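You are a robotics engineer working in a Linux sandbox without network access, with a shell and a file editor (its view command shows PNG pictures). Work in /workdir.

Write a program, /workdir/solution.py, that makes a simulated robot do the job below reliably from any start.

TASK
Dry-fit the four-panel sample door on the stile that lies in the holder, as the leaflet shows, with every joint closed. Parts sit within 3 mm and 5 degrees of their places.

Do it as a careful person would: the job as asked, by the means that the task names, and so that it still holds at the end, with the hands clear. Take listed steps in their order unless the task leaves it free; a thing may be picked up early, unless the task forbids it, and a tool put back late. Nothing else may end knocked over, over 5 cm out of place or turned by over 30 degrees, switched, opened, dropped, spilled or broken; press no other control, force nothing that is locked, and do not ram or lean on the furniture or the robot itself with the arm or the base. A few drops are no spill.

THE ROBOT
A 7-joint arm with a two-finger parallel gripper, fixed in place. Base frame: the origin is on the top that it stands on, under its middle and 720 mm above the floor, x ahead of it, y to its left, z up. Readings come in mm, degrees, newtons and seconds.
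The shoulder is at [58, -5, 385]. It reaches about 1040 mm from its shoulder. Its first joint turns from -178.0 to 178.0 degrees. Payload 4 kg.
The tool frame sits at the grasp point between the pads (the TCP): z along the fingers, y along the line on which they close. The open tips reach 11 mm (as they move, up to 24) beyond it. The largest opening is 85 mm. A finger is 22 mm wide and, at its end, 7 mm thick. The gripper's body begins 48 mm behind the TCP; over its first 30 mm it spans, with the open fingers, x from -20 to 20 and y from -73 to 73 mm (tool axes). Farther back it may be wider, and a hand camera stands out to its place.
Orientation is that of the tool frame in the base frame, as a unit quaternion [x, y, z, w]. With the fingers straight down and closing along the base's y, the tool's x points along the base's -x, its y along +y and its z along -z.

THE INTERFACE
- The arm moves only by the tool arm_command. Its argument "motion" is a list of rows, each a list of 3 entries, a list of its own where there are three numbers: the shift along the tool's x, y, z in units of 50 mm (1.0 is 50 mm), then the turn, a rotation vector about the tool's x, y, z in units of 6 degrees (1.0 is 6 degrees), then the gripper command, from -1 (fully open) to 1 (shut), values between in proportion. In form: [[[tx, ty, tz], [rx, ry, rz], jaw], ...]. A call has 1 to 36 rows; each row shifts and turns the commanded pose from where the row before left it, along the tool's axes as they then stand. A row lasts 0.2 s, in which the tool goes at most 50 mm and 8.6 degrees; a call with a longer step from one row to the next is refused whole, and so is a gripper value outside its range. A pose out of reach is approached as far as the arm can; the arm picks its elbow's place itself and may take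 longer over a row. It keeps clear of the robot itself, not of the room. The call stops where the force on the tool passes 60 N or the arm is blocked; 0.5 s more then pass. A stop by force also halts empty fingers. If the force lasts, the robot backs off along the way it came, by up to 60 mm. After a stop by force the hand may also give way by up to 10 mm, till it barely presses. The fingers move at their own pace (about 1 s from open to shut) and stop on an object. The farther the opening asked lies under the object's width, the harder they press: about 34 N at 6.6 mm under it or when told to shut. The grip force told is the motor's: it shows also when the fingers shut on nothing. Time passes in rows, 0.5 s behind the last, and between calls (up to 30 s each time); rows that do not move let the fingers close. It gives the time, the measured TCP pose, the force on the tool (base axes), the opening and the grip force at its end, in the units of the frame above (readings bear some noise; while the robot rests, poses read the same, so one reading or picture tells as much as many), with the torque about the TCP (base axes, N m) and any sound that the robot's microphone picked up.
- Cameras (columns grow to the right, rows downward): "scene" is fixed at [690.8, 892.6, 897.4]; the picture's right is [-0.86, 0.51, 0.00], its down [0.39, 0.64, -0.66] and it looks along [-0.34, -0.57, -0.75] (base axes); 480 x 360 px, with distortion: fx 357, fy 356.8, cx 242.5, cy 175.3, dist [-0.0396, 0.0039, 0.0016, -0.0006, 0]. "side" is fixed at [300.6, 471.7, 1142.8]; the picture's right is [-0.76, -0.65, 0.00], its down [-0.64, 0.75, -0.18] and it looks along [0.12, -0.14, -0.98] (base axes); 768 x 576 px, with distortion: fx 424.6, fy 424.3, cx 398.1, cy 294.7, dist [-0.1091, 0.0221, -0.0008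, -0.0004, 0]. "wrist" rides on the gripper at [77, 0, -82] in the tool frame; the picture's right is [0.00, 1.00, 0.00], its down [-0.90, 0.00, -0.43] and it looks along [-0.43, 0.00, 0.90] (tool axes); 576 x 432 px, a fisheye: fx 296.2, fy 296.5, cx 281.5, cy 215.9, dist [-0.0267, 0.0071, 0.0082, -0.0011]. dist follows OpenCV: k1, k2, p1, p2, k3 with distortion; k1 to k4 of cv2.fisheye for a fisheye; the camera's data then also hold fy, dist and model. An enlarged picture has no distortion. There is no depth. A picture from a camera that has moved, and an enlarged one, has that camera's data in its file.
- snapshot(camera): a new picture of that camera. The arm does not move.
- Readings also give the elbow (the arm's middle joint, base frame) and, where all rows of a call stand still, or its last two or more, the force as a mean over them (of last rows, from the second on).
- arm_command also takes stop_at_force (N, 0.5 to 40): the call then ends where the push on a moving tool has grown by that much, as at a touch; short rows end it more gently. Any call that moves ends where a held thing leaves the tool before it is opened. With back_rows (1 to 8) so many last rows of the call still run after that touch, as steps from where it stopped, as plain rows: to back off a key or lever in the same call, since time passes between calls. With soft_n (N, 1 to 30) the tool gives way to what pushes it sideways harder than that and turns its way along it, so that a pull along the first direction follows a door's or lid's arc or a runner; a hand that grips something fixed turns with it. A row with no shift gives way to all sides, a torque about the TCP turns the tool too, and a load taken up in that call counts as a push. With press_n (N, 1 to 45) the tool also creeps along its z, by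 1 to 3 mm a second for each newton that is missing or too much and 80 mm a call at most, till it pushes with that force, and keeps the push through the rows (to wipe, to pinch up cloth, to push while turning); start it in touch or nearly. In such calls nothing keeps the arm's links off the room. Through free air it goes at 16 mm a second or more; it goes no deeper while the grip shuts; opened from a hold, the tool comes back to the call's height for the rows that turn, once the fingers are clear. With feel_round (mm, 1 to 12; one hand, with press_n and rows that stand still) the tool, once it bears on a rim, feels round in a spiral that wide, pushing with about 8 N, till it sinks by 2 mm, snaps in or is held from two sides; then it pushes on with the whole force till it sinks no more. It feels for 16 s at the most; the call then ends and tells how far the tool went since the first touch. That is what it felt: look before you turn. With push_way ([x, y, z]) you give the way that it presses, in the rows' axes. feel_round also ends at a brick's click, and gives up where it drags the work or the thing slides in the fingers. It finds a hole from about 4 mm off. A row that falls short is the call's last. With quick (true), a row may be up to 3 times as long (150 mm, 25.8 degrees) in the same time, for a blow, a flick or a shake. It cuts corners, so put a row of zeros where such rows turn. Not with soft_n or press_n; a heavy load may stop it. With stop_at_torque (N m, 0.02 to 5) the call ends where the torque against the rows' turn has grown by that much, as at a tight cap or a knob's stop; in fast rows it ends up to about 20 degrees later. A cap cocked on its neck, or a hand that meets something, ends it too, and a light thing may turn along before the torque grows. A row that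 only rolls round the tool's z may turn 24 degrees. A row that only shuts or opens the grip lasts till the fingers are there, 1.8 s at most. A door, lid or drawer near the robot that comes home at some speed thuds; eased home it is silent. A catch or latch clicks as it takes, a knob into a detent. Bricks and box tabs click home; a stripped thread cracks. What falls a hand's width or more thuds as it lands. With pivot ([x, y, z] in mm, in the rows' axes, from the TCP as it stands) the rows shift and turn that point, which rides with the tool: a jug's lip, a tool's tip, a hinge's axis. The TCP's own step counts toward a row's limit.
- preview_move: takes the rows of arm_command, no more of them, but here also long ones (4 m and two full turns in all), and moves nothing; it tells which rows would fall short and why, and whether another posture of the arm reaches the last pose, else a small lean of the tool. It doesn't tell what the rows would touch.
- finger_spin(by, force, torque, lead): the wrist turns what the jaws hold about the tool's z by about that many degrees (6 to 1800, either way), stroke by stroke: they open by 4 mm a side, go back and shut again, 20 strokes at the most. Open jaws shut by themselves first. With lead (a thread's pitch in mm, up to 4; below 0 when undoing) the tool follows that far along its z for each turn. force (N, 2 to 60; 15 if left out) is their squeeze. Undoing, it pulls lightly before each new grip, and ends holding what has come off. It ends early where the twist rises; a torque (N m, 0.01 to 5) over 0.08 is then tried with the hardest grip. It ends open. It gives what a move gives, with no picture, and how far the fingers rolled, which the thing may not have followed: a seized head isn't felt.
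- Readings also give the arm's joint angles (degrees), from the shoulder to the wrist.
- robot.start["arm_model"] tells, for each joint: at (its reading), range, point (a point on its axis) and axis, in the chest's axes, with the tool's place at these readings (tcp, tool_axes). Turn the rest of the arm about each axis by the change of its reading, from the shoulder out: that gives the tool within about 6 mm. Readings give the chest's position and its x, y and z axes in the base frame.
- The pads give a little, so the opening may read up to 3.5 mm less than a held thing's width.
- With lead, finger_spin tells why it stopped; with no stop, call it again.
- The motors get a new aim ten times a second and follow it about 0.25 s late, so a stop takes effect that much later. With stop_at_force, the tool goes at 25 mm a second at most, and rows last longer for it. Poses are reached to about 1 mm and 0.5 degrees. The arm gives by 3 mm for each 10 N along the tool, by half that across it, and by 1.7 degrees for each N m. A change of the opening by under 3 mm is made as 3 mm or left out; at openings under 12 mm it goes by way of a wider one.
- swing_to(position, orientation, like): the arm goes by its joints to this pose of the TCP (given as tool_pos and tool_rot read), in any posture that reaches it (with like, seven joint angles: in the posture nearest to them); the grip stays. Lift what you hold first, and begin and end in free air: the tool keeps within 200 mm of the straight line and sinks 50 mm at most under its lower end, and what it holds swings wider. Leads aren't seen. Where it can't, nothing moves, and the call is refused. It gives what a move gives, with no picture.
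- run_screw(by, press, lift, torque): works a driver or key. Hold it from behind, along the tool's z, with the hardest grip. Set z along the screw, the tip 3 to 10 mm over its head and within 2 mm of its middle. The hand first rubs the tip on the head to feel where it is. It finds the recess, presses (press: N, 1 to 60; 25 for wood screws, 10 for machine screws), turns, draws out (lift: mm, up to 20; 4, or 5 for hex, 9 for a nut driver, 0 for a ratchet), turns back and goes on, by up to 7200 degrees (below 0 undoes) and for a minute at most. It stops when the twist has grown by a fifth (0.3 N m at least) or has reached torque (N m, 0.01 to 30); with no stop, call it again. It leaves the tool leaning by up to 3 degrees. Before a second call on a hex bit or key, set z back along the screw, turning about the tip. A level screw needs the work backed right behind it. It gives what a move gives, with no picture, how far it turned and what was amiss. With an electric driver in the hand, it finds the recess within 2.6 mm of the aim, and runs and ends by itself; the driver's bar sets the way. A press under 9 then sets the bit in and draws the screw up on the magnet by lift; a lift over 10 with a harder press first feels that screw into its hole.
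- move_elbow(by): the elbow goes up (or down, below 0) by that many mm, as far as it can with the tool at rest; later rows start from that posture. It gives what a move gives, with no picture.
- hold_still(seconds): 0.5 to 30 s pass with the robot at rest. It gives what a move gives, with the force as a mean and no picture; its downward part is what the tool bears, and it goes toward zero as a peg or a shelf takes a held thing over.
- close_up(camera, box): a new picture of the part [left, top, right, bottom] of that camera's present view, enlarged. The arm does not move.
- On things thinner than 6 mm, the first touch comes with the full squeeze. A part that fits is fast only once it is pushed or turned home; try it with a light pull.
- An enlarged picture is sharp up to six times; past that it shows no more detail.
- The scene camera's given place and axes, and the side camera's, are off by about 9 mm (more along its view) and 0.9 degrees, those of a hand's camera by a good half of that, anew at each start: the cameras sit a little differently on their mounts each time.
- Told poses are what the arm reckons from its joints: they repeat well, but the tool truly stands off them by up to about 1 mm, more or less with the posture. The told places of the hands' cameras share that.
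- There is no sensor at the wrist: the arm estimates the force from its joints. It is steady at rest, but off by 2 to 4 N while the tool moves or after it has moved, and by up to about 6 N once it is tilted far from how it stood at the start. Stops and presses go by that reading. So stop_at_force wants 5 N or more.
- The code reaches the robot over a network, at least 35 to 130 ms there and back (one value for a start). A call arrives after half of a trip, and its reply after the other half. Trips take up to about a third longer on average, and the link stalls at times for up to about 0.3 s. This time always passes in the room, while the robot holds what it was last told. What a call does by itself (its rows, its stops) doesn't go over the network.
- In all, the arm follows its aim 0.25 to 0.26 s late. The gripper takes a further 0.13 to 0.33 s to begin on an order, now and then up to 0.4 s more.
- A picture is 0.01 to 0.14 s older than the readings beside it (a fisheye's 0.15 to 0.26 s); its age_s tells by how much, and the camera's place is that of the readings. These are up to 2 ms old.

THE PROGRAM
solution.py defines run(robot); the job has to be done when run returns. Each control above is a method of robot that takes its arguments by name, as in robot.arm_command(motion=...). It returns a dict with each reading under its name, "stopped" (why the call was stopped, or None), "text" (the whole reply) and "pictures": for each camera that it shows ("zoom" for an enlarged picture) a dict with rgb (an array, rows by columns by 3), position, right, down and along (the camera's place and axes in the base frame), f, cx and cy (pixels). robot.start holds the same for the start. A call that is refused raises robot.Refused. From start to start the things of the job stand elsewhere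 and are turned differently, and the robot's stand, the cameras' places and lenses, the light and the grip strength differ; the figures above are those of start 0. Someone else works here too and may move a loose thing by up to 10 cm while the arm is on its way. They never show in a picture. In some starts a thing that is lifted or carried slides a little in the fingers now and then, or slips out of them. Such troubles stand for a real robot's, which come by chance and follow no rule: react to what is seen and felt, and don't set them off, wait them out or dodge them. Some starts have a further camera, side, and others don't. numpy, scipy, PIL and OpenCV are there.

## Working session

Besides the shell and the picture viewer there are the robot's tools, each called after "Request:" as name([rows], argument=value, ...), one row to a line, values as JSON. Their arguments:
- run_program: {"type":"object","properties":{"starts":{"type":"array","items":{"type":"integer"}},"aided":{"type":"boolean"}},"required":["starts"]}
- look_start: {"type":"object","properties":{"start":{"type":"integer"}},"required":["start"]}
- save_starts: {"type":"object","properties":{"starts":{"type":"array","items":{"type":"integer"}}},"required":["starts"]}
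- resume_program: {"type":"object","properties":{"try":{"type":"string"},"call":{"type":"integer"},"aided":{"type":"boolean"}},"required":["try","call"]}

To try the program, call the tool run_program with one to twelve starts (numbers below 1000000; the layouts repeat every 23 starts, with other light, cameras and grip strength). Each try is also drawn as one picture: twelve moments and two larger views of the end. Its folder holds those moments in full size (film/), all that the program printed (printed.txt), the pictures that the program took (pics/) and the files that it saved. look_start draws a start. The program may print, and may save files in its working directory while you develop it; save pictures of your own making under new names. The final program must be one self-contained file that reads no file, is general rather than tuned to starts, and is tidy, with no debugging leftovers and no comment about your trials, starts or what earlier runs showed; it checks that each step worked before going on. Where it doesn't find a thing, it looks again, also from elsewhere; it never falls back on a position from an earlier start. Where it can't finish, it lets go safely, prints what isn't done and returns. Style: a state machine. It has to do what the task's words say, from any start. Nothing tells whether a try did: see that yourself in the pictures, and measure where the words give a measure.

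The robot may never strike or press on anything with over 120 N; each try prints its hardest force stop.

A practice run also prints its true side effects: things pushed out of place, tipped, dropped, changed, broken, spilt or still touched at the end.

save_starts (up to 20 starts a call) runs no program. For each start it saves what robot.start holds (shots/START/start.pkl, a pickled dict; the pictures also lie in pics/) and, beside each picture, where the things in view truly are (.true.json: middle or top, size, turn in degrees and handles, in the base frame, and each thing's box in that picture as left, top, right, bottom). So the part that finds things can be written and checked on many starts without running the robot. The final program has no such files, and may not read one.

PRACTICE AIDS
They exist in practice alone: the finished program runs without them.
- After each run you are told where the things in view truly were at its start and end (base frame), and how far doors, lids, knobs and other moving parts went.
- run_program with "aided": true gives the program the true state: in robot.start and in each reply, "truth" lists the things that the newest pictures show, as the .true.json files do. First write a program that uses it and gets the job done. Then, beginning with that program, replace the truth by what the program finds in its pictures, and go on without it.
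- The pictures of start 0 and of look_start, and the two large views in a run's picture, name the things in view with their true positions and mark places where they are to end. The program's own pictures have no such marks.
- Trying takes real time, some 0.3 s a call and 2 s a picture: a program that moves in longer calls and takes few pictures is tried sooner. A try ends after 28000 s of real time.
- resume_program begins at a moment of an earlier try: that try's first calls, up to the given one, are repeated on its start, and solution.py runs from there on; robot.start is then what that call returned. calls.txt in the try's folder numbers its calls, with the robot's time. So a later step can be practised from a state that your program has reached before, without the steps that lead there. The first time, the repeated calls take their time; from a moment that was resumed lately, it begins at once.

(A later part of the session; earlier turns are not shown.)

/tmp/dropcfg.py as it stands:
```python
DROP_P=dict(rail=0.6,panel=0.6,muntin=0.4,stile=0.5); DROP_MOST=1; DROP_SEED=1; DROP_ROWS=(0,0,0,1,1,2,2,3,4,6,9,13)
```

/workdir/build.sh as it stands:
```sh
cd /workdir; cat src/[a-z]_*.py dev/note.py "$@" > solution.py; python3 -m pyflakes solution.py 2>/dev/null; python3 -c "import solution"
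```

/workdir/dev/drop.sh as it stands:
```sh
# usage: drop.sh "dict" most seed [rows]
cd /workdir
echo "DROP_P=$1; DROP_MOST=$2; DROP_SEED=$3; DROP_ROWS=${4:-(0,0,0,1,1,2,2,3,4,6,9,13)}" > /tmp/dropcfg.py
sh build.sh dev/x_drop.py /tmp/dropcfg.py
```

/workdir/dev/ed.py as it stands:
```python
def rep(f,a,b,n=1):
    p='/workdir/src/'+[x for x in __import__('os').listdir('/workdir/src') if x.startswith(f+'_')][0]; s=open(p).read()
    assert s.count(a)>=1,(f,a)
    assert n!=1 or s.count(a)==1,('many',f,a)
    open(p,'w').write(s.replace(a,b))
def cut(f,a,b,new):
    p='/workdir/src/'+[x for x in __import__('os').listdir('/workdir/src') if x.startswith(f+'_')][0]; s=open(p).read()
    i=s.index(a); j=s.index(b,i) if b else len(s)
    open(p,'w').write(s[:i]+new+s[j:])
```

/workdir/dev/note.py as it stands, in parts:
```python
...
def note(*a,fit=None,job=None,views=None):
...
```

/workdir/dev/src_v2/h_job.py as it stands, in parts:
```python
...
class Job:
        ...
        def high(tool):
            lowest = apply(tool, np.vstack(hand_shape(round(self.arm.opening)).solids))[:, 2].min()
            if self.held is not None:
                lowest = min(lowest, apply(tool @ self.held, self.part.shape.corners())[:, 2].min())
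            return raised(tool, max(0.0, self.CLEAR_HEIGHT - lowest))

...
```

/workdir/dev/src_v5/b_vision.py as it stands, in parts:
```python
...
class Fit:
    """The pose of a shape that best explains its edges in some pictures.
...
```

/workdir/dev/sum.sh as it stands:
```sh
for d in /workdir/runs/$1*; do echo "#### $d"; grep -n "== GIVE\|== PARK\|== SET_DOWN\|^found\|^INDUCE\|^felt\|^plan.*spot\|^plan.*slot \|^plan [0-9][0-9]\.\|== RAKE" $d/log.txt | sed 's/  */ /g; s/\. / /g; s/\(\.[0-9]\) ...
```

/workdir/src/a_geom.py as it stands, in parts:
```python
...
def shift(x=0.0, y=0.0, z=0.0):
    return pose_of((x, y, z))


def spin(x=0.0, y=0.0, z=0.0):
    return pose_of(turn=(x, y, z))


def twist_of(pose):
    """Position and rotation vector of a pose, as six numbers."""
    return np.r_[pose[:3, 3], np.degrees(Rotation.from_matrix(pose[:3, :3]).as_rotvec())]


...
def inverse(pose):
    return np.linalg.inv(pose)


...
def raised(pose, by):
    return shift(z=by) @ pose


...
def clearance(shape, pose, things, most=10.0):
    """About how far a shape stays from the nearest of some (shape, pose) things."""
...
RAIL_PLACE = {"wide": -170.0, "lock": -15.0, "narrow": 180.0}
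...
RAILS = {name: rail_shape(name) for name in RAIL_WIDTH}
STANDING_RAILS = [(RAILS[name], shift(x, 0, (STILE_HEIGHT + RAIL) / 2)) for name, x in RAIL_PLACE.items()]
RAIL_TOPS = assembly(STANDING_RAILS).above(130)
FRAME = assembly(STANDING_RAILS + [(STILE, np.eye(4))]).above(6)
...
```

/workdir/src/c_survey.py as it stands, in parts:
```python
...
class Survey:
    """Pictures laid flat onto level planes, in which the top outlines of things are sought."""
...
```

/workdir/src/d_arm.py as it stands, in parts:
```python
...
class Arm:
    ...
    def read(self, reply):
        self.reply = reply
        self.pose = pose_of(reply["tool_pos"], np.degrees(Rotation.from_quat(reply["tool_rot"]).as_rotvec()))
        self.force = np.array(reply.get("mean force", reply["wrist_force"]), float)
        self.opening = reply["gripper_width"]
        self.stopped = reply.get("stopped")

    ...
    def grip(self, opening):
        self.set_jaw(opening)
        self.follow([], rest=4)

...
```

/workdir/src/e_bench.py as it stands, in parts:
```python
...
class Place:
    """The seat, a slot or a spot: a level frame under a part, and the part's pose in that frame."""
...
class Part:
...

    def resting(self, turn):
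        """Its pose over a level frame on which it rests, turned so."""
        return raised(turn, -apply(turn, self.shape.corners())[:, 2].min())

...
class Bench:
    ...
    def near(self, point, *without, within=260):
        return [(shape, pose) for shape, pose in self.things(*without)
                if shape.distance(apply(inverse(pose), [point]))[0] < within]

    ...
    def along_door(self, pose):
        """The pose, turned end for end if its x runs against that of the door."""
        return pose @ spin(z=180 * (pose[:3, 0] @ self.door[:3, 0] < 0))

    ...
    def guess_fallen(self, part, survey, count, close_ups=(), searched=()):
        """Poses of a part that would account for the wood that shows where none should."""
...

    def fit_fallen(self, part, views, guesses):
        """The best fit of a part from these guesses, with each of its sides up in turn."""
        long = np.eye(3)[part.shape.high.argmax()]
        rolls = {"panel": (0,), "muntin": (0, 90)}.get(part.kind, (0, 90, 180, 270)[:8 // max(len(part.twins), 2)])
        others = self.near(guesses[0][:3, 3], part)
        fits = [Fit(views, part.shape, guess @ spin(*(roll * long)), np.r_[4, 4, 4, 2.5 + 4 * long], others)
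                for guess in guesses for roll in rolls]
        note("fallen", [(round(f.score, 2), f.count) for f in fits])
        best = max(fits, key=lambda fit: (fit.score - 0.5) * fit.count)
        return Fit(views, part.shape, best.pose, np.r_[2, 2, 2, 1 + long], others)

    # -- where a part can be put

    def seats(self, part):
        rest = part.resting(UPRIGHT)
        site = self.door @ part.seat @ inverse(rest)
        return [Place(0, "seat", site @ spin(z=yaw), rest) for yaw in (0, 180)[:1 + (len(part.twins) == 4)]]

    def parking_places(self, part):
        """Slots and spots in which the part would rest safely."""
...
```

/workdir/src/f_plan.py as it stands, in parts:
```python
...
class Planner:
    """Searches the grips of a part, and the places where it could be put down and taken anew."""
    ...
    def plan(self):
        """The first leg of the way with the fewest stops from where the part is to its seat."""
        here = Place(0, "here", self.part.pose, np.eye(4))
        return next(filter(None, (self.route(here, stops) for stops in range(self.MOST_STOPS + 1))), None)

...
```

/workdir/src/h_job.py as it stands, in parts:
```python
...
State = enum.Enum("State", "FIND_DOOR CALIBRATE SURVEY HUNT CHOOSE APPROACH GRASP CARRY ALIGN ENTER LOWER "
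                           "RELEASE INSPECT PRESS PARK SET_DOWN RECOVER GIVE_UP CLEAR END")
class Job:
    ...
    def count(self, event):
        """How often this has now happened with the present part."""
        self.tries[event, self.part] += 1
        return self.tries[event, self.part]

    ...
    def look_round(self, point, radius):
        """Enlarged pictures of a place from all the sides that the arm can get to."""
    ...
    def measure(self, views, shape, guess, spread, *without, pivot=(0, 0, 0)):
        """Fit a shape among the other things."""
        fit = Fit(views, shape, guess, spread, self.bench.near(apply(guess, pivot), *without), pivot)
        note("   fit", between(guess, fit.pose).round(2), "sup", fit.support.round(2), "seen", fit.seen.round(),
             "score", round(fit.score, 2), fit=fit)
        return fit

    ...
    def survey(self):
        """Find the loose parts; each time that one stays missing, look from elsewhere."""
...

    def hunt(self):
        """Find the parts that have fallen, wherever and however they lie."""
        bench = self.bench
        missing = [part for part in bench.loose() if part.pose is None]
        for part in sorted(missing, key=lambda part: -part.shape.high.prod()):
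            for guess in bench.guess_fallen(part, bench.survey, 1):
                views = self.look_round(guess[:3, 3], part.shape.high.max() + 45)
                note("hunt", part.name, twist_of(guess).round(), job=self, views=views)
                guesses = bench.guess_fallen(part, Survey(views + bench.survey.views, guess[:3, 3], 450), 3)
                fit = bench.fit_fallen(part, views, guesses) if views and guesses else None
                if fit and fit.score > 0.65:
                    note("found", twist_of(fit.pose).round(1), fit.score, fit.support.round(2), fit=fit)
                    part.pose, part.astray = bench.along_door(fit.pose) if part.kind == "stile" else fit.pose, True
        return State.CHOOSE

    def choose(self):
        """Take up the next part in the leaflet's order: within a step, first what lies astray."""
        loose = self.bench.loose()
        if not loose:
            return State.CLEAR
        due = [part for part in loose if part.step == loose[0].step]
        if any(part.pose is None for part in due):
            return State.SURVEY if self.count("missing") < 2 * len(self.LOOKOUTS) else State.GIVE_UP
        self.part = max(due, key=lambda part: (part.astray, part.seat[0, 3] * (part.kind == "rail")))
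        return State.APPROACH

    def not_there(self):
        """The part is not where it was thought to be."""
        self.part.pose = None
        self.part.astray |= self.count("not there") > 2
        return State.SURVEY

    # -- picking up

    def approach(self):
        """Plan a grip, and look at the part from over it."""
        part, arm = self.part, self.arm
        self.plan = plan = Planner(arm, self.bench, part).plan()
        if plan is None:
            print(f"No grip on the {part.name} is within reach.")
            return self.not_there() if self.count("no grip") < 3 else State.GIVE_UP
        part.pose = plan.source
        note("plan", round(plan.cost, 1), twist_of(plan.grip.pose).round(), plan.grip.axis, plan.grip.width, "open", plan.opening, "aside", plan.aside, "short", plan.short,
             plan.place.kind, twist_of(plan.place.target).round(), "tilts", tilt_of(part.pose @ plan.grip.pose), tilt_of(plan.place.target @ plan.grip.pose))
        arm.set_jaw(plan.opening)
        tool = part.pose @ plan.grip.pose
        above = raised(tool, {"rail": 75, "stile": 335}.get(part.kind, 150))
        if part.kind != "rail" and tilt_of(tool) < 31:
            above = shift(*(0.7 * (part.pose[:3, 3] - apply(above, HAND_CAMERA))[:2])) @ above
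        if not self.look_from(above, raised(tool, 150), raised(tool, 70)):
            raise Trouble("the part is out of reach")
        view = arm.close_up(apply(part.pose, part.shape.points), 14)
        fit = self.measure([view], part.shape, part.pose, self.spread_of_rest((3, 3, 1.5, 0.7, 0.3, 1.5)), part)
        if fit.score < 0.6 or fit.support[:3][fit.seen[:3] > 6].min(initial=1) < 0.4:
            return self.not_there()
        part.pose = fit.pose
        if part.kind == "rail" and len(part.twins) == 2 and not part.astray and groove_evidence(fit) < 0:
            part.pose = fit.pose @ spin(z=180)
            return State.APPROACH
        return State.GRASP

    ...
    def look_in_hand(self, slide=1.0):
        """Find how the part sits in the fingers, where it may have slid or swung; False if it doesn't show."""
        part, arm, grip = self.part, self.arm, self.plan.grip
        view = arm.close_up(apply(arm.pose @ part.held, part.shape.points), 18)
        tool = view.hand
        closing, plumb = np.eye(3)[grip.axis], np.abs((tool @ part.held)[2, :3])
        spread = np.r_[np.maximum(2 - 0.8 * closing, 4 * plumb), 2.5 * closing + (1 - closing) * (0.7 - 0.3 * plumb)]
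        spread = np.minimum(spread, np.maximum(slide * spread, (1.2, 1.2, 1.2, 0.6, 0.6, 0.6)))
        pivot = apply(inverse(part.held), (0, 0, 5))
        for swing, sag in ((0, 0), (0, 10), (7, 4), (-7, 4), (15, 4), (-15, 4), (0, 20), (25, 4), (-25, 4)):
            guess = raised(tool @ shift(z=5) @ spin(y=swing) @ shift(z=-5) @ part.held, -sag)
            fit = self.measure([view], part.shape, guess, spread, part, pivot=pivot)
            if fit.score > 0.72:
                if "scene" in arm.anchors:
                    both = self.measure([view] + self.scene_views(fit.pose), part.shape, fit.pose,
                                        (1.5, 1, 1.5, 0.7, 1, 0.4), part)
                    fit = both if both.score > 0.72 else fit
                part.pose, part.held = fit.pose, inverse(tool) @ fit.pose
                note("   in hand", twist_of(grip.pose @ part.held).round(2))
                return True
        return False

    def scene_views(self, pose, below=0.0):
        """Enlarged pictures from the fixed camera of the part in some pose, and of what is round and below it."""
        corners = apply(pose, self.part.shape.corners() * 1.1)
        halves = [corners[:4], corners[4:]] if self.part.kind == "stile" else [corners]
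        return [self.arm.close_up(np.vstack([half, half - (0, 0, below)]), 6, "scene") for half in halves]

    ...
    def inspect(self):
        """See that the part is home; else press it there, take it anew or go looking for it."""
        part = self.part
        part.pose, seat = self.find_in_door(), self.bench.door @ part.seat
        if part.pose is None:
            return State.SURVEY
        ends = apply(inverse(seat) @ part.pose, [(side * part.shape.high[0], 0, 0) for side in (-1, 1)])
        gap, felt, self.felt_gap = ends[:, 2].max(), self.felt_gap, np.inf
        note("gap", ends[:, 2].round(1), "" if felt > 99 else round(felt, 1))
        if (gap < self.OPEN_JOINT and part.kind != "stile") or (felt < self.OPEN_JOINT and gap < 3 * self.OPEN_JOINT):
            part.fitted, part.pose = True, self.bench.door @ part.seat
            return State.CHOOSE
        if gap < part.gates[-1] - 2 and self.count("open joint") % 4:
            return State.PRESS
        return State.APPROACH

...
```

```bash
cd /workdir && cat > /tmp/e7.py <<'EOF'
exec(open('/workdir/dev/ed.py').read())
cut('h','    def hunt(self):','    def not_there','''    def hunt(self):
        """Find the parts that have fallen, wherever and however they lie; the largest first."""
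        bench = self.bench
        for part in sorted(bench.loose(), key=lambda part: -part.shape.high.prod()):
            searched = []
            while part.pose is None and len(searched) < 3:
                guesses = bench.guess_fallen(part, bench.survey, 1, searched=searched)
                if not guesses:
                    break
                searched.append(guesses[0][:3, 3])
                views = self.look_round(searched[-1], part.shape.high.max() + 45)
                note("hunt", part.name, twist_of(guesses[0]).round(), job=self, views=views)
                bench.find_fallen(part, views, searched[-1])
        return State.CHOOSE

    def choose(self):
        """Take up a part of the leaflet's next step that the hand can get at; first what lies astray."""
        loose = self.bench.loose()
        if not loose:
            return State.CLEAR
        due = [part for part in loose if part.step == loose[0].step]
        if any(part.pose is None for part in due) and self.count("missing") < 3:
            return State.SURVEY
        pairs = [(part, piece) for part in due for piece in loose
                 if piece.shape is part.shape and piece.pose is not None]
        for part, piece in sorted(pairs, key=lambda pair: (not pair[1].astray, pair[1].step)):
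            part.change_places(piece)
            plan = Planner(self.arm, self.bench, part).plan()
            if plan:
                self.part, self.plan, part.pose = part, plan, plan.source
                return State.APPROACH
            note("no plan", part.name, twist_of(part.pose).round())
            part.change_places(piece)
        for _, piece in pairs:
            piece.pose = None
        return State.SURVEY if self.count("stuck") < 3 else State.GIVE_UP

''')
cut('h','        """Plan a grip, and look at the part from over it."""','        note("plan"','''        """Look at the part from over its grip."""
        part, arm, plan = self.part, self.arm, self.plan
''')
rep('h','''            part.pose = fit.pose @ spin(z=180)
            return State.APPROACH''','''            part.pose = fit.pose @ spin(z=180)
            return State.CHOOSE''')
rep('h','''            return State.PRESS
        return State.APPROACH''','''            return State.PRESS
        return State.CHOOSE''')
cut('h','        for swing, sag in ((0, 0), (0, 10)','    def scene_views','''        fits = []
        for swing, sag in ((0, 0), (0, 10), (7, 4), (-7, 4), (15, 4), (-15, 4), (0, 20), (25, 4), (-25, 4)):
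            guess = raised(tool @ shift(z=5) @ spin(y=swing) @ shift(z=-5) @ part.held, -sag)
            fits.append(self.measure([view], part.shape, guess, spread, part, pivot=pivot))
            if fits[-1].score > 0.72:
                break
        fit = max(fits, key=lambda fit: fit.score)
        if fit.score < 0.58:
            return False
        if "scene" in arm.anchors:
            both = self.measure([view] + self.scene_views(fit.pose), part.shape, fit.pose, (1.5, 1, 1.5, 0.7, 1, 0.4), part)
            fit = both if both.score > min(0.72, fit.score - 0.05) else fit
        part.pose, part.held = fit.pose, inverse(tool) @ fit.pose
        note("   in hand", twist_of(grip.pose @ part.held).round(2))
        return True

''')
cut('e','    def fit_fallen(self','    # -- where a part can be put','''    def find_fallen(self, part, views, middle):
        """Find a part in close pictures of a place, trying it with each of its sides up."""
        guesses = views and self.guess_fallen(part, Survey(views + self.survey.views, middle, 450), 3, views)
        if not guesses:
            return
        long = np.eye(3)[part.shape.high.argmax()]
        rolls = {"panel": (0,), "muntin": (0, 90)}.get(part.kind, (0, 90, 180, 270)[:8 // max(len(part.twins), 2)])
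        others = self.near(guesses[0][:3, 3], part)
        fits = [Fit(views, part.shape, guess @ spin(*(roll * long)), np.r_[4, 4, 4, 2.5 + 4 * long], others)
                for guess in guesses for roll in rolls]
        note("fallen", [(round(f.score, 2), f.count) for f in fits])
        best = max(fits, key=lambda fit: (fit.score - 0.5) * fit.count)
        best = Fit(views, part.shape, best.pose, np.r_[2, 2, 2, 1 + long], others)
        if best.score > 0.65 and best.support[:3].min() > 0.4:
            note("found", twist_of(best.pose).round(1), best.score, best.support.round(2), fit=best)
            part.pose, part.astray = self.along_door(best.pose) if part.kind == "stile" else best.pose, True

''')
rep('e','''    def resting(self, turn):''','''    def change_places(self, other):
        """Let two pieces of the same shape stand for each other."""
        self.pose, self.astray, other.pose, other.astray = other.pose, other.astray, self.pose, self.astray

    def resting(self, turn):''')
rep('e','''for name, x in RAIL_PLACE.items()]
    for step''','''
             for name, x in reversed(RAIL_PLACE.items())]
    for step''')
rep('e','RAIL) / 2) \n','RAIL) / 2)\n')
rep('f','''        here = Place(0, "here", self.part.pose, np.eye(4))
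''','''        part, seat = self.part, self.bench.door @ self.part.seat
        fallen = [(other.shape, other.pose) for other in self.bench.loose()
                  if other is not part and other.pose is not None]
        if any(clearance(part.shape, raised(seat, up), fallen) < 0 for up in np.arange(0, part.clear + 40, 20)):
            return None
        here = Place(0, "here", part.pose, np.eye(4))
''')
EOF
python3 /tmp/e7.py; grep -n "rails()" src/*.py | cut -c1-140; sh dev/drop.sh "dict(rail=0.4,panel=0.6,muntin=0.4,stile=0.5)" 1 2; sed -i 's/\\|== RAKE/\\|== DRAG\\|^no plan/' dev/sum.sh
```

```text
src/h_job.py:356:        rails = sorted(self.bench.rails(), key=lambda rail: norm(rail.pose[:2, 3] - camera[:2, 3]))
src/h_job.py:383:            shape, pose, same, views = RAIL_TOPS, bench.door, bench.rails(), self.rail_views()
src/h_job.py:446:        shape, same = (STILE, [STILE]) if part.kind == "rail" else (FRAME, [STILE, *bench.rails()])
```

Request:
run_program(starts=[25,27,29,30], aided=true)

```text
start 25: the program ran to its end; ended at 2949 s after 1419 calls; force stops 0; side effects: none; picture: runs/029_start25/film.png
truly, at the start (base frame, mm): door stile middle [365.0, -145.0, 20.0], turned 47.0 degrees; wide door rail middle [-55.0, -218.0, 104.0], turned 53.0 degrees; lock rail middle [105.0, -338.0, 104.0], turned 53.0 degrees; narrow door rail middle [25.0, -278.0, 104.0], turned 53.0 degrees; short raised panel middle [684.0, 148.0, 47.0], turned 61.0 degrees; short raised panel middle [579.0, 207.0, 47.0], turned 61.0 degrees; short muntin middle [537.0, -75.0, 15.0], turned 43.0 degrees; long raised panel middle [631.0, 178.0, 47.0], turned 61.0 degrees; long raised panel middle [526.0, 236.0, 47.0], turned 61.0 degrees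; long muntin middle [341.0, -262.0, 15.0], turned 49.0 degrees; door stile middle [308.0, -67.0, 32.0], turned 45.0 degrees
truly, at the end (base frame, mm): door stile middle [-172.0, -292.0, 24.0], turned 137.0 degrees; wide door rail middle [187.0, -188.0, 122.0], turned 45.0 degrees; lock rail middle [297.0, -78.0, 122.0], turned 45.0 degrees; narrow door rail middle [435.0, 60.0, 122.0], turned 45.0 degrees; short raised panel middle [244.0, -131.0, 79.0], turned -135.0 degrees; short raised panel middle [244.0, -131.0, 164.0], turned 45.0 degrees; short muntin middle [243.0, -132.0, 122.0], turned 45.0 degrees; long raised panel middle [368.0, -7.0, 164.0], turned 45.0 degrees; long raised panel middle [368.0, -7.0, 79.0], turned -135.0 degrees; long muntin middle [368.0, -7.0, 122.0], turned -135.0 degrees; door stile middle [308.0, -67.0, 32.0], turned 45.0 degrees; leaflet middle [390.0, 379.0, 133.0], turned 41.0 degrees; panel stand middle [604.0, 192.0, 10.0], turned 61.0 degrees
CARRY: the arm stopped short: INDUCED DROP at row 0
CARRY: the arm stopped short: INDUCED DROP at row 0
CARRY: the arm stopped short: INDUCED DROP at row 1
CARRY: the arm stopped short: INDUCED DROP at row 2
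CARRY: the arm stopped short: INDUCED DROP at row 1
APPROACH: the part is out of reach
APPROACH: the part is out of reach
APPROACH: the part is out of reach
APPROACH: the part is out of reach
APPROACH: the part is out of reach
APPROACH: the part is out of reach
APPROACH: the part is out of reach
APPROACH: the part is out of reach
APPROACH: the part is out of reach
APPROACH: the part is out of reach
APPROACH: the part is out of reach
APPROACH: the part is out of reach
APPROACH: the part is out of reach
APPROACH: the part is out of reach
APPROACH: the part is out of reach
APPROACH: the part is out of reach
APPROACH: the part is out of reach
APPROACH: the part is out of reach
APPROACH: the part is out of reach
APPROACH: the part is out of reach
APPROACH: the part is out of reach
APPROACH: the part is out of reach
APPROACH: the part is out of reach
APPROACH: the part is out of reach
APPROACH: the part is out of reach
APPROACH: the part is out of reach
Not done, still to fit: top stile (step 6).

start 27: the program ran to its end; ended at 2662 s after 1377 calls; force stops 0; side effects: none; picture: runs/029_start27/film.png
truly, at the start (base frame, mm): door stile middle [367.0, 257.0, 20.0], turned 88.0 degrees; wide door rail middle [178.0, -50.0, 104.0], turned 68.0 degrees; lock rail middle [364.0, -125.0, 104.0], turned 68.0 degrees; narrow door rail middle [271.0, -88.0, 104.0], turned 68.0 degrees; short raised panel middle [355.0, 624.0, 47.0], turned 82.0 degrees; short raised panel middle [237.0, 641.0, 47.0], turned 82.0 degrees; short muntin middle [448.0, 425.0, 15.0], turned 88.0 degrees; long raised panel middle [296.0, 633.0, 47.0], turned 82.0 degrees; long raised panel middle [177.0, 650.0, 47.0], turned 82.0 degrees; long muntin middle [438.0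, 151.0, 15.0], turned 87.0 degrees; door stile middle [265.0, 270.0, 32.0], turned 90.0 degrees; rail block middle [271.0, -88.0, 17.0], turned 68.0 degrees
truly, at the end (base frame, mm): door stile middle [265.0, 271.0, 212.0], turned 90.0 degrees; wide door rail middle [265.0, 101.0, 122.0], turned 90.0 degrees; lock rail middle [265.0, 256.0, 122.0], turned 90.0 degrees; narrow door rail middle [265.0, 451.0, 122.0], turned 90.0 degrees; short raised panel middle [265.0, 181.0, 79.0], turned -90.0 degrees; short raised panel middle [265.0, 181.0, 164.0], turned -90.0 degrees; short muntin middle [265.0, 181.0, 122.0], turned 90.0 degrees; long raised panel middle [265.0, 356.0, 164.0], turned 90.0 degrees; long raised panel middle [265.0, 356.0, 79.0], turned -90.0 degrees; long muntin middle [265.0, 356.0, 122.0], turned 90.0 degrees; door stile middle [265.0, 271.0, 32.0], turned 90.0 degrees
CARRY: the arm stopped short: INDUCED DROP at row 0
GRASP: the arm stopped short: stopped in row 8: the held thing left the tool; the commanded pose is now the measured one
CARRY: the arm stopped short: INDUCED DROP at row 0
CARRY: the arm stopped short: INDUCED DROP at row 2
GRASP: the arm stopped short: stopped in row 8: the held thing left the tool; the commanded pose is now the measured one
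The door is fitted, with every joint closed.

start 29: the program ran to its end; ended at 2199 s after 902 calls; force stops 0; side effects: none; picture: runs/029_start29/film.png
truly, at the start (base frame, mm): door stile middle [365.0, 259.0, 20.0], turned 92.0 degrees; wide door rail middle [204.0, -123.0, 104.0], turned 111.0 degrees; lock rail middle [390.0, -50.0, 104.0], turned 111.0 degrees; narrow door rail middle [297.0, -87.0, 104.0], turned 111.0 degrees; short raised panel middle [332.0, 587.0, 47.0], turned 82.0 degrees; short raised panel middle [213.0, 604.0, 47.0], turned 82.0 degrees; short muntin middle [429.0, 444.0, 15.0], turned 80.0 degrees; long raised panel middle [272.0, 595.0, 47.0], turned 82.0 degrees; long raised panel middle [153.0, 613.0, 47.0], turned 82.0 degrees; long muntin middle [425.0, 206.0, 15.0], turned 84.0 degrees; door stile middle [265.0, 270.0, 32.0], turned 90.0 degrees; leaflet middle [-41.0, 554.0, 133.0], turned 95.0 degrees; panel stand middle [243.0, 600.0, 10.0], turned 82.0 degrees
truly, at the end (base frame, mm): door stile middle [365.0, 259.0, 20.0], turned 92.0 degrees; wide door rail middle [265.0, 100.0, 122.0], turned 90.0 degrees; lock rail middle [265.0, 255.0, 122.0], turned 90.0 degrees; narrow door rail middle [266.0, 450.0, 122.0], turned 90.0 degrees; short raised panel middle [265.0, 180.0, 79.0], turned -90.0 degrees; short raised panel middle [261.0, 577.0, 28.0], turned 62.0 degrees; short muntin middle [265.0, 181.0, 122.0], turned 90.0 degrees; long raised panel middle [266.0, 355.0, 164.0], turned 90.0 degrees; long raised panel middle [265.0, 355.0, 79.0], turned -90.0 degrees; long muntin middle [265.0, 356.0, 122.0], turned 90.0 degrees; door stile middle [265.0, 270.0, 32.0],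 turned 90.0 degrees; panel stand middle [238.0, 600.0, 10.0], turned 81.0 degrees; leaflet middle [-41.0, 554.0, 133.0], turned 95.0 degrees
CARRY: the arm stopped short: INDUCED DROP at row 4
CARRY: the arm stopped short: INDUCED DROP at row 9
CARRY: the arm stopped short: INDUCED DROP at row 3
CARRY: the arm stopped short: INDUCED DROP at row 3
RECOVER: the arm stopped short: None
APPROACH: it found no way there; nothing moved
Not done, still to fit: short panel (step 5), top stile (step 6).

start 30: the program ran to its end; ended at 2169 s after 910 calls; force stops 0; side effects: none; picture: runs/029_start30/film.png
truly, at the start (base frame, mm): door stile middle [388.0, -142.0, 20.0], turned 45.0 degrees; wide door rail middle [-54.0, -225.0, 104.0], turned 59.0 degrees; lock rail middle [117.0, -330.0, 104.0], turned 59.0 degrees; narrow door rail middle [31.0, -278.0, 104.0], turned 59.0 degrees; short raised panel middle [624.0, 156.0, 47.0], turned 68.0 degrees; short raised panel middle [513.0, 202.0, 47.0], turned 68.0 degrees; short muntin middle [530.0, -84.0, 15.0], turned 35.0 degrees; long raised panel middle [569.0, 179.0, 47.0], turned 68.0 degrees; long raised panel middle [458.0, 224.0, 47.0], turned 68.0 degrees; long muntin middle [369.0, -231.0, 15.0], turned 47.0 degrees; door stile middle [308.0, -67.0, 32.0], turned 45.0 degrees; panel stand middle [541.0, 190.0, 10.0], turned 68.0 degrees
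truly, at the end (base frame, mm): door stile middle [389.0, -143.0, 20.0], turned 45.0 degrees; wide door rail middle [188.0, -188.0, 122.0], turned 45.0 degrees; lock rail middle [298.0, -78.0, 122.0], turned 45.0 degrees; narrow door rail middle [436.0, 60.0, 122.0], turned 45.0 degrees; short raised panel middle [244.0, -131.0, 79.0], turned -135.0 degrees; short raised panel middle [244.0, -131.0, 164.0], turned 45.0 degrees; short muntin middle [245.0, -131.0, 122.0], turned 45.0 degrees; long raised panel middle [369.0, -6.0, 79.0], turned 45.0 degrees; long raised panel middle [465.0, -3.0, 19.0], turned 45.0 degrees; long muntin middle [369.0, -7.0, 122.0], turned 45.0 degrees; door stile middle [308.0, -67.0, 32.0], turned 45.0 degrees; leaflet middle [295.0, 386.0, 133.0], turned 38.0 degrees; panel stand middle [542.0, 190.0, 10.0], turned 68.0 degrees
CARRY: the arm stopped short: INDUCED DROP at row 0
CARRY: the arm stopped short: INDUCED DROP at row 4
CARRY: the arm stopped short: INDUCED DROP at row 2
CARRY: the arm stopped short: stopped in row 23: the held thing left the tool; the commanded pose is now the measured one
CARRY: the arm stopped short: stopped in row 4: the held thing left the tool; the commanded pose is now the measured one
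CARRY: the arm stopped short: INDUCED DROP at row 4
Not done, still to fit: long panel (step 5), top stile (step 6).
```

```bash
cd /workdir; sh dev/sum.sh 029 120 30
```

```text
#### /workdir/runs/029_start25
131:INDUCE wide rail 0
152:found [ -55.5 -216.7 105.2 0.2 -0.3 53.2] 0.9 [0.9 0.9 0.9 0.9 0.8 0.9] #41
195:plan 38.6 [ 18 0 26 178 -0 23.] 1 16.0 open 32.0 aside 0 short 27 seat [ 244 -131 79 -0 0 -135.] tilts 14.6 14.9
204:INDUCE short panel 0
226:found [683.2 148.3 47.1 0.3 -0.1 61 ] 0.9 [0.9 0.9 0.9 0.9 0.9 0.9 ] #58
229:plan 38.6 [ 18 0 26 178 -0 23.] 1 16.0 open 32.0 aside 0 short 27 seat [ 244 -131 79 -0 0 -135.] tilts 15.1 14.9
279:plan 15.5 [ 33 0 24 174 -0 47.] 1 16.0 open 32.0 aside 0 short 0 seat [ 367 -7 79 -0 0 -135.] tilts 29.4 29.9
288:INDUCE long panel 1
311:found [ 537.1 197.8 35.2 -38.9 67.1 -103.5] 0.8 [0.8 0.8 0.8 0.7 0.8 0.8] #80
314:plan 108.7 [ 52 12 0 -16 -119 119.] 2 70.5 open 85.0 aside 0 short 0.0 spot [ 3 -455 8 85 -35 -35.] tilts 28.6 15.0
334:plan 87.1 [ 59 13 -0 85 -35 -35.] 2 70.5 open 85.0 aside 0 short 0.0 slot [681 150 96 47 -82 48.] tilts 45.1 46.7
367:plan 68.4 [ 19 0 24 174 -0 47.] 1 16.0 open 40.0 aside -4 short 39 seat [ 367 -7 79 -0 0 -135.] tilts 60.7 29.9
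412:plan 10.0 [ 18 0 17 178 -0 23.] 1 26.0 open 42.0 aside 0 short 0 seat [ 244 -131 122 -0 0 -135.] tilts 14.9 14.9
571:found [ 583.1 199.1 47 -9.4 16.1 -118.2] 0.9 [0.8 0.9 0.9 0.9 0.9 0.9] #145
574:plan 21.0 [ 0 0 27 180 0 0.] 1 16.0 open 21.0 aside 0 short 0 seat [ 244 -131 164 -0 0 -135.] tilts 15.4 0.0
582:INDUCE short panel 2
603:found [451 216.3 13.3 -57.2 54.1 -74 ] 0.8 [0.8 0.9 0.8 0.9 0.8 0.9] #151
605:no plan short panel [451 216 13 -57 54 -74.]
647:no plan short panel [451 216 13 -57 54 -74.]
666:found [450.9 216.4 13.9 84.3 -79.2 -58.2] 0.8 [0.8 0.9 0.8 0.9 0.8 0.9] #167
669:plan 72.8 [20 15 -0 90 0 0.] 2 70.5 open 85.0 aside 4 short 0.0 spot [ -81 -443 8 89 -12 -12.] tilts 17.8 1.4e-06
689:plan 30.7 [ 36 -13 0 -85 -35 35.] 2 70.5 open 85.0 aside 0 short 0.0 slot [685 150 68 -90 -53 -90.] tilts 44.9 44.6
725:plan 17.4 [-12 0 24 174 -0 47.] 1 16.0 open 32.0 aside 0 short 0 seat [ 244 -131 164 -0 0 -135.] tilts 60.2 29.9
746:found [671.1 155 67.6 37.1 -88.4 59.3] 0.8 [0.8 0.8 0.9 0.8 0.9 0.8] #185
749:plan 22.2 [-12 0 24 174 -0 47.] 1 16.0 open 32.0 aside 0 short 0 seat [ 244 -131 164 -0 0 -135.] tilts 61.3 29.9
801:INDUCE top stile 1
820:found [ 341.4 -124.7 19 31.6 -76.2 -116.5] 0.9 [1 1 1 1 1 1.] #204
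823:plan 36.0 [ 66 -18 -0 49 -94 -94.] 2 40.0 open 64.0 aside 0 short 0.0 spot [ 171 -419 212 -101 -42 -101.] tilts 58.2
843:plan 13.9 [ 12 -0 13 -0 -150 -0.] 1 26.0 open 42.0 aside 0 short 0 seat [307 -67 212 0 0 45.] tilts 59.8 29.9
862:found [ 344.9 -243.1 19.2 -70 165.6 -0.5] 0.9 [0.8 1 1 1 1 1 ] #212
blocked 0 [-0.2 -0.2] [0.8 0.9] [-0.1 0.3] [0.4 0.6] [1.3 0.7] [ 0.2 -0.2] [0.3 0.1] [0.8 0.6] [0.6 0.8]
#### /workdir/runs/029_start27
50:INDUCE narrow rail 0
73:found [ 269.8 -87.1 103.8 -150.2 -97.5 0.6] 0.8 [0.9 0.8 0.9 0.8 0.8 0.8] #19
145:found [ 362.1 -125.4 103.7 0 0.1 -112.2] 0.9 [0.9 0.9 0.9 0.8 0.9 0.9] #36
231:plan 26.6 [ 25 0 26 178 -0 23.] 1 16.0 open 32.0 aside 0 short 21 seat [265 180 79 -0 0 -90.] tilts 15.0 14.9
279:plan 19.2 [ 33 0 24 174 -0 47.] 1 16.0 open 32.0 aside 0 short 0 seat [265 355 79 -0 0 -90.] tilts 29.9 29.9
463:INDUCE short panel 0
480:found [ 239.9 665.2 44.6 116.2 -135.2 2.3] 0.8 [0.7 0.8 0.6 0.8 0.6 0.8] #130
622:felt -170.0 2.1 12.0 [-0.5 0.2 0.7] stopped in row 6: the force on the tool changed by as much as was asked; the com
624:felt 180.0 -0.1 0.0 [-1.7 0.3 1.7] stopped in row 7: the force on the tool changed by as much as was asked; the comm
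637:felt -170.0 2.0 12.0 [ 0.5 -0.8 0.9] stopped in row 6: the force on the tool changed by as much as was asked; the co
639:felt 180.0 -0.3 0.0 [-2.1 -0.5 1.3] stopped in row 7: the force on the tool changed by as much as was asked; the com
652:felt -170.0 2.2 12.0 [-1.4 0.4 -0.2] stopped in row 6: the force on the tool changed by as much as was asked; the co
654:felt 180.0 -0.0 0.0 [-1.4 0.8 1.3] stopped in row 7: the force on the tool changed by as much as was asked; the comm
676:INDUCE top stile 2
690:felt -170.0 2.1 12.0 [-0.3 0.4 0.7] stopped in row 6: the force on the tool changed by as much as was asked; the com
692:felt 180.0 -0.2 0.0 [-0.4 -0.6 2.1] stopped in row 7: the force on the tool changed by as much as was asked; the com
705:felt -170.0 1.9 12.0 [0.4 0.4 2 ] stopped in row 6: the force on the tool changed by as much as was asked; the comma
707:felt 180.0 -0.0 0.0 [-0.1 -0.6 -0.9] stopped in row 7: the force on the tool changed by as much as was asked; the co
720:felt -170.0 2.0 12.0 [-1 -0.6 1.1] stopped in row 6: the force on the tool changed by as much as was asked; the comm
722:felt 180.0 -0.1 0.0 [-1.3 -0.2 0.2] stopped in row 7: the force on the tool changed by as much as was asked; the com
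799:felt -170.0 2.1 12.0 [-0.1 -0.6 0.7] stopped in row 6: the force on the tool changed by as much as was asked; the co
801:felt 180.0 -0.2 0.0 [-0.3 -1.9 2.1] stopped in row 7: the force on the tool changed by as much as was asked; the com
814:felt -170.0 2.0 12.0 [-1.3 0.5 0.4] stopped in row 6: the force on the tool changed by as much as was asked; the com
816:felt 180.0 -0.1 0.0 [ 0.1 -2.1 1.5] stopped in row 7: the force on the tool changed by as much as was asked; the com
829:felt -170.0 2.0 12.0 [-0.4 -0.8 0.7] stopped in row 6: the force on the tool changed by as much as was asked; the co
831:felt 180.0 0.0 0.0 [-1.4 -0.2 -0.6] stopped in row 7: the force on the tool changed by as much as was asked; the com
900:felt -170.0 2.0 12.0 [-1.1 0 0.4] stopped in row 6: the force on the tool changed by as much as was asked; the comma
902:felt 180.0 -0.1 0.0 [-1.1 0 2 ] stopped in row 7: the force on the tool changed by as much as was asked; the command
915:felt -170.0 1.9 12.0 [-0.8 -0.1 1.2] stopped in row 6: the force on the tool changed by as much as was asked; the co
917:felt 180.0 -0.2 0.0 [-1.2 -1.1 0.3] stopped in row 7: the force on the tool changed by as much as was asked; the com
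blocked 1 [-0.3 -0.4] [-0.5 -0.7] [-1.3 -1.3] [-1.2 -1.3] [0.5 0.3] [-0.3 -0.1] [-0.1 0.2] [0.1 0.5] [0.5 0.5] [1.4 1.8] [1.6 1.9] 2.2 [1.4 1.7] 2.1 [1.5 1.9] 2.3 [1.7 1.8] [1.4 1.8] 2.2 [1.6 1.8] 2.0 [1.5 1.8
#### /workdir/runs/029_start29
169:plan 28.6 [ 25 0 26 178 -0 23.] 1 16.0 open 32.0 aside 0 short 21 seat [266 181 79 0 0 -90.] tilts 15.2 14.9
178:INDUCE short panel 4
200:found [ 281.2 599.8 46.1 111.2 -128.4 -16.4] 0.7 [0.6 0.8 0.8 0.8 0.8 0.8] #52
208:found [ 244.1 556.6 41.3 93.4 -119.4 -41.4] 0.8 [0.7 0.9 0.9 0.9 0.9 0.9 ] #54
210:no plan short panel [ 244 557 41 93 -119 -41.]
212:plan 34.6 [ 45 0 27 180 0 0.] 1 16.0 open 40.0 aside -4 short 21 seat [266 356 79 0 -0 90.] tilts 14.4 0.0
221:INDUCE long panel 9
243:found [ 142.4 616.6 47.3 -109.8 128 -17.8] 0.8 [0.6 0.8 0.9 0.9 0.8 0.8] #60
251:found [160.5 529.2 37.1 39.5 -32.5 -93.8] 0.8 [0.7 0.8 0.8 0.8 0.7 0.8] #62
259:found [320.3 588.7 46.2 11.4 -13.1 -98.1] 0.8 [0.8 0.8 0.9 0.8 0.9 0.8] #64
262:plan 56.0 [ 31 -0 50 0 180 0.] 1 7.0 open 23.0 aside 0 short 0.0 slot [209 608 45 -0 0 -99.] tilts 37.9 0.3
283:found [251.3 575.4 28.2 -45.5 93.4 -96 ] 0.8 [0.8 0.8 0.7 0.8 0.8 0.8] #68
285:no plan short panel [251 575 28 -46 93 -96.]
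287:plan 18.7 [ 33 0 24 174 -0 47.] 1 16.0 open 32.0 aside 0 short 0 seat [266 356 79 0 0 -90.] tilts 33.7 29.9
348:no plan short panel [251 575 28 -46 93 -96.]
350:plan 28.7 [ 25 0 26 178 -0 23.] 1 16.0 open 32.0 aside 0 short 21 seat [266 181 79 0 0 -90.] tilts 21.4 14.9
403:INDUCE short muntin 3
423:found [ 405.2 402.7 15.5 -116 137.3 -0.4] 0.8 [0.8 0.8 0.8 0.8 0.8 0.7] #114
426:plan 12.1 [ 24 0 18 180 0 0.] 1 26.0 open 42.0 aside 0 short 3 seat [266 181 121 0 -0 90.] tilts 0.4 0.0
528:no plan short panel [251 575 28 -46 93 -96.]
529:no plan long panel [161 529 37 40 -33 -94.]
547:found [145.1 531 23.6 75.4 -69.8 -86.7] 0.8 [0.7 0.8 0.8 0.8 0.8 0.8] #147
555:found [251.5 575.2 28.2 51.2 -96.9 -93.9] 0.8 [0.8 0.8 0.8 0.8 0.8 0.8] #149
557:no plan short panel [251 575 28 51 -97 -94.]
559:plan 49.4 [ 11 13 -0 85 -35 -35.] 2 70.5 open 85.0 aside 0 short 0.0 slot [329 589 92 63 -73 63.] tilts 30.8 44.7
568:INDUCE long panel 3
588:found [156.6 552.2 28.2 -63 89.1 -78.7] 0.8 [0.8 0.9 0.8 0.9 0.8 0.9] #155
590:no plan short panel [251 575 28 51 -97 -94.]
592:plan 51.6 [ 61 13 0 -49 -94 94.] 2 70.5 open 85.0 aside 0 short 0.0 slot [329 589 93 63 -73 63.] tilts 55.5 34.7
604:no plan short panel [251 575 28 51 -97 -94.]
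blocked 0 [-1.3 -1.1] [-1.3 -1. ] [-1.1 -0.9] [0. 0.3] [0.7 0.6] [0.2 0.5] [0.2 0.2] [0.5 0.4]
#### /workdir/runs/029_start30
49:found [ 369.2 -231.1 14.2 -164.6 -71.5 1 ] 0.9 [0.9 0.9 1 0.9 0.9 0.9] #15
147:INDUCE wide rail 0
167:found [ -53.6 -225.7 103.5 0.1 0.1 57.8] 0.9 [0.9 0.9 0.9 0.9 0.8 0.9] #43
214:plan 38.4 [ 18 0 26 178 -0 23.] 1 16.0 open 32.0 aside 0 short 27 seat [ 245 -131 79 0 -0 -135.] tilts 14.8 14.9
259:plan 15.8 [ 33 0 24 174 -0 47.] 1 16.0 open 32.0 aside 0 short 0 seat [ 368 -7 79 0 -0 -135.] tilts 29.9 29.9
268:INDUCE long panel 4
290:found [380.2 161.6 10.9 66.7 -95.1 -75 ] 0.7 [0.8 0.7 0.7 0.7 0.8 0.8] #74
292:no plan long panel [380 162 11 67 -95 -75.]
294:plan 13.6 [ 33 0 24 174 -0 47.] 1 16.0 open 32.0 aside 0 short 0 seat [ 368 -7 79 0 -0 -135.] tilts 30.1 29.9
340:plan 11.7 [ 29 0 17 179 0 -19.] 1 26.0 open 42.0 aside 0 short 0 seat [368 -7 121 -0 -0 45.] tilts 11.6 11.9
365:found [ 305.8 -286.3 13.4 -165.6 -70 -0 ] 0.9 [0.9 0.9 0.9 1 0.9 0.9] #92
368:plan 26.1 [-45 0 18 0 180 0.] 1 26.0 open 31.0 aside 0 short 0 seat [ 368 -7 121 0 -0 -135.] tilts 0.2 0.0
377:INDUCE long muntin 2
425:found [ 316.8 -273.2 14.9 65.8 -167.2 -0.9] 0.9 [0.9 0.9 0.9 1 0.9 0.9] #102
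428:plan 26.3 [ 45 0 18 180 0 0.] 1 26.0 open 31.0 aside 0 short 0 seat [368 -7 121 -0 -0 45.] tilts 0.6 0.0
482:plan 10.3 [ 18 0 17 178 -0 23.] 1 26.0 open 42.0 aside 0 short 0 seat [ 245 -131 121 0 -0 -135.] tilts 14.9 14.9
531:no plan long panel [380 162 11 67 -95 -75.]
575:no plan long panel [380 162 11 67 -95 -75.]
594:found [380.8 161.5 10.7 64.9 -92.6 -76.8] 0.8 [0.8 0.8 0.7 0.8 0.7 0.8] #148
597:plan 69.8 [ 0 15 -0 90 0 0.] 2 70.5 open 85.0 aside 0 short 0.0 spot [ -68 -443 8 16 119 119.] tilts 10.5 0.0
632:found [ -60.2 -433.2 8.5 89.5 -13.7 -13.3] 0.7 [0.8 0.8 0.7 0.8 0.7 0.8] #155
635:plan 32.4 [ 61 -13 -0 49 -94 -94.] 2 70.5 open 85.0 aside 0 short 0.0 slot [627 156 93 -85 -57 -85.] tilts 54.7 34.8
673:found [ -51.6 -435.2 8 -89.4 12.5 -13 ] 0.8 [0.8 0.8 0.7 0.8 0.8 0.9 ] #163
676:plan 32.3 [ 61 13 0 -49 -94 94.] 2 70.5 open 85.0 aside 0 short 0.0 slot [620 158 93 52 -79 53.] tilts 54.6 35.1
712:plan 15.3 [-12 0 24 174 -0 47.] 1 16.0 open 32.0 aside 0 short 0 seat [ 368 -7 164 0 -0 -135.] tilts 59.8 29.9
731:found [644.8 147 91.3 -89.3 -43.2 -73.9] 0.8 [0.8 0.8 0.9 0.8 0.9 0.7] #177
734:plan 15.9 [-12 0 24 174 -0 47.] 1 16.0 open 32.0 aside 0 short 0 seat [ 368 -7 164 0 -0 -135.] tilts 61.2 29.9
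743:INDUCE long panel 4
763:found [ 464.9 -2.2 20.5 28.5 -69 -120.1] 0.6 [0.7 0.6 0.6 0.7 0.5 0.6] #183
765:no plan long panel [ 465 -2 20 29 -69 -120.]
blocked 0 [-1.3 -1.5] [-1.5 -1.6] [-1.9 -1.2] [0.6 0.5] [0.3 0.2] [-0. -0.7] [ 0.6 -0.7] [0.4 0.7]
```

```bash
cd /workdir && sed -n 823,900p runs/029_start25/log.txt | grep -v "^swing\|^place\|^slots\|steer\|^hull\|^\[(\|^fallen" | sed 's/  */ /g; s/\. / /g; s/\(\.[0-9]\)[0-9]*/\1/g; s/ (step .)//' | cut -c1-140 | head -48; python3 - <<'EOF'
from PIL import Image
ims=[]
for s in (25,29,30):
    im=Image.open(f'/workdir/runs/029_start{s}/film.png'); ims.append(im.crop((40,600,600,1000)))
W=Image.new('RGB',(560*3,400))
for k,im in enumerate(ims): W.paste(im,(560*k,0))
W.save('/tmp/a.png')
EOF
```

```text
plan 36.0 [ 66 -18 -0 49 -94 -94.] 2 40.0 open 64.0 aside 0 short 0.0 spot [ 171 -419 212 -101 -42 -101.] tilts 58.2 35.0
 fit [-0.3 -0.2 -0.4 -0.7 -0.1 0.2] sup [1 1 1 1 1 1.] seen [ 20 56 172 86 120 31.] score 1.0 #205
== GRASP top stile 1734.4 [6.6, 57.9, 3.5, 80.9, 19.4, 95.5, -133.9]
 fit [ 0.0 -0.4 0.4 -0.0 0 0.0] sup [1 1 0.9 0.9 0.9 1 ] seen [ 20 29 149 148 115 22.] score 0.9 #206
opening 40.0 force [ 0.4 -4.4 -0.6] off [ 0.6 -0.2 -0.3 -0.0 -0.0 -0.0]
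 fit [-0.2 0.2 -0.4 0.0 0.0 0.0] sup [1 1 1 1 1 1.] seen [ 20 31 122 91 89 22.] score 1.0 #207
 in hand [-0.1 0.9 -0.1 0.0 0.0 0.0]
== CARRY top stile 1744.2 [6.2, 73.2, 2.7, 76.5, 19.2, 85.3, -138.5]
== ALIGN top stile 1751.7 [-44.8, 18.0, 64.1, 131.4, -73.5, 48.6, -63.8]
 fit [-0.8 -0.6 0.4 0 0.1 -0.0] sup [1 1 1 1 1 1.] seen [ 20 31 122 92 88 22.] score 1.0 #208
 in hand [-0.9 0.3 0.3 0.0 0.2 0.0]
== ENTER top stile 1753.2 [-45.8, 19.5, 63.1, 132.2, -76.1, 48.9, -61.2]
== LOWER top stile 1753.2 [-45.8, 19.5, 63.1, 132.2, -76.1, 48.9, -61.2]
seated at [ 0.1 -2.8 0.1 -0.5 -0.1 -0.0] [ 1 -2.4 5.0] stopped in row 5: the force on the tool changed by as much as was asked; the commande
== RELEASE top stile 1754.8 [-48.2, 22.0, 61.6, 133.2, -80.0, 50.1, -56.6]
== CHOOSE top stile 1759.5 [-37.8, 10.8, 67.6, 127.5, -61.9, 46.1, -77.3]
== APPROACH top stile 1759.5 [-37.8, 10.8, 67.6, 127.5, -61.9, 46.1, -77.3]
plan 13.9 [ 12 -0 13 -0 -150 -0.] 1 26.0 open 42.0 aside 0 short 0 seat [307 -67 212 0 0 45.] tilts 59.8 29.9
 fit [ 0.7 -0.2 -0.3 -0.0 0.6 0.0] sup [0.2 0.1 0.1 0.1 0.1 0.1] seen [12 33 9 16 8 33.] score 0.1 #209
== SURVEY top stile 1770.8 [-33.0, 10.7, 3.1, 95.1, 58.5, 89.5, 71.7]
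survey #210
== HUNT top stile 1802.3 [26.4, 7.4, -4.0, 100.2, 0.8, 60.5, -0.8]
hunt top stile [ 349 -248 22 -38 -17 45.] #211
found [ 344.9 -243.1 19.2 -70 165.6 -0.5] 0.9 [0.8 1 1 1 1 1 ] #212
== CHOOSE top stile 1829.8 [-30.9, 18.4, 0.2, 107.4, 3.8, 55.1, 78.6]
== APPROACH top stile 1829.8 [-30.9, 18.4, 0.2, 107.4, 3.8, 55.1, 78.6]
plan 53.6 [ 65 0 -14 69 0 -166.] 1 26.0 open 42.0 aside 0 short 0.0 spot [ 3 -455 212 35 -85 35.] tilts 44.9 44.9
 fit [-0.3 0.4 -1.1 0.0 -0.0 -0.0] sup [1 1 1 1 1 1.] seen [ 12 429 14 419 13 163.] score 1.0 #213
== GRASP top stile 1874.1 [-4.6, 30.2, 0.4, 90.5, 33.1, 91.0, -138.3]
 fit [ 0.1 -0.4 0.2 -0.0 0.0 -0.0] sup [1 1 1 1 1 1.] seen [ 11 263 16 246 13 157.] score 1.0 #214
opening 25.9 force [ 1.0 -4.0 -0.9] off [ 0.6 0.2 0.6 -0.1 0.3 -0.0]
 fit [-0.0 -0.2 0.4 -0.1 -0.2 -0.1] sup [1 1 1 1 1 1.] seen [ 0 144 103 132 53 61.] score 1.0 #215
 in hand [ 0.9 0.1 0.7 -0.2 0.0 -0.1]
== CARRY top stile 1884.8 [-2.8, 62.1, 3.3, 97.2, 36.6, 58.2, -159.4]
== ALIGN top stile 1894.2 [-73.4, 19.3, -4.3, 128.2, 79.5, 42.0, 47.3]
 fit [-0.0 0.0 0.3 0 -0.2 0.0] sup [0.9 1 0.9 1 0.9 1 ] seen [ 0 143 103 131 53 61.] score 1.0 #216
 in hand [ 0.9 0.2 1.1 -0.2 -0.1 -0.1]
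== ENTER top stile 1895.8 [-72.7, 21.2, -3.9, 128.7, 82.0, 42.2, 43.8]
== LOWER top stile 1895.8 [-72.7, 21.2, -3.9, 128.7, 82.0, 42.2, 43.8]
seated at [-1.3 -0.6 -0.0 -0.0 0.2 -0.3] [ 1.1 -4.6 4.5] stopped in row 5: the force on the tool changed by as much as was asked; the comman
== RELEASE top stile 1897.3 [-72.1, 23.1, -3.4, 129.5, 85.1, 41.9, 39.7]
== CHOOSE top stile 1902.0 [-73.3, 14.5, -4.5, 125.0, 71.1, 44.5, 58.4]
== APPROACH top stile 1902.0 [-73.3, 14.5, -4.5, 125.0, 71.1, 44.5, 58.4]
plan 26.6 [ 42 -11 -0 49 -94 -94.] 2 40.0 open 64.0 aside 0 short 0.0 spot [411 193 212 58 -76 58.] tilts 34.9 35.0
== RECOVER top stile 1902.0 [-73.3, 14.5, -4.5, 125.0, 71.1, 44.5, 58.4]
== SURVEY top stile 1910.3 [-74.0, 9.9, -5.1, 121.2, 63.4, 47.6, 69.3]
survey #217
== CHOOSE top stile 1928.6 [7.3, 45.4, -19.5, 42.0, 14.7, 82.6, -6.2]
```

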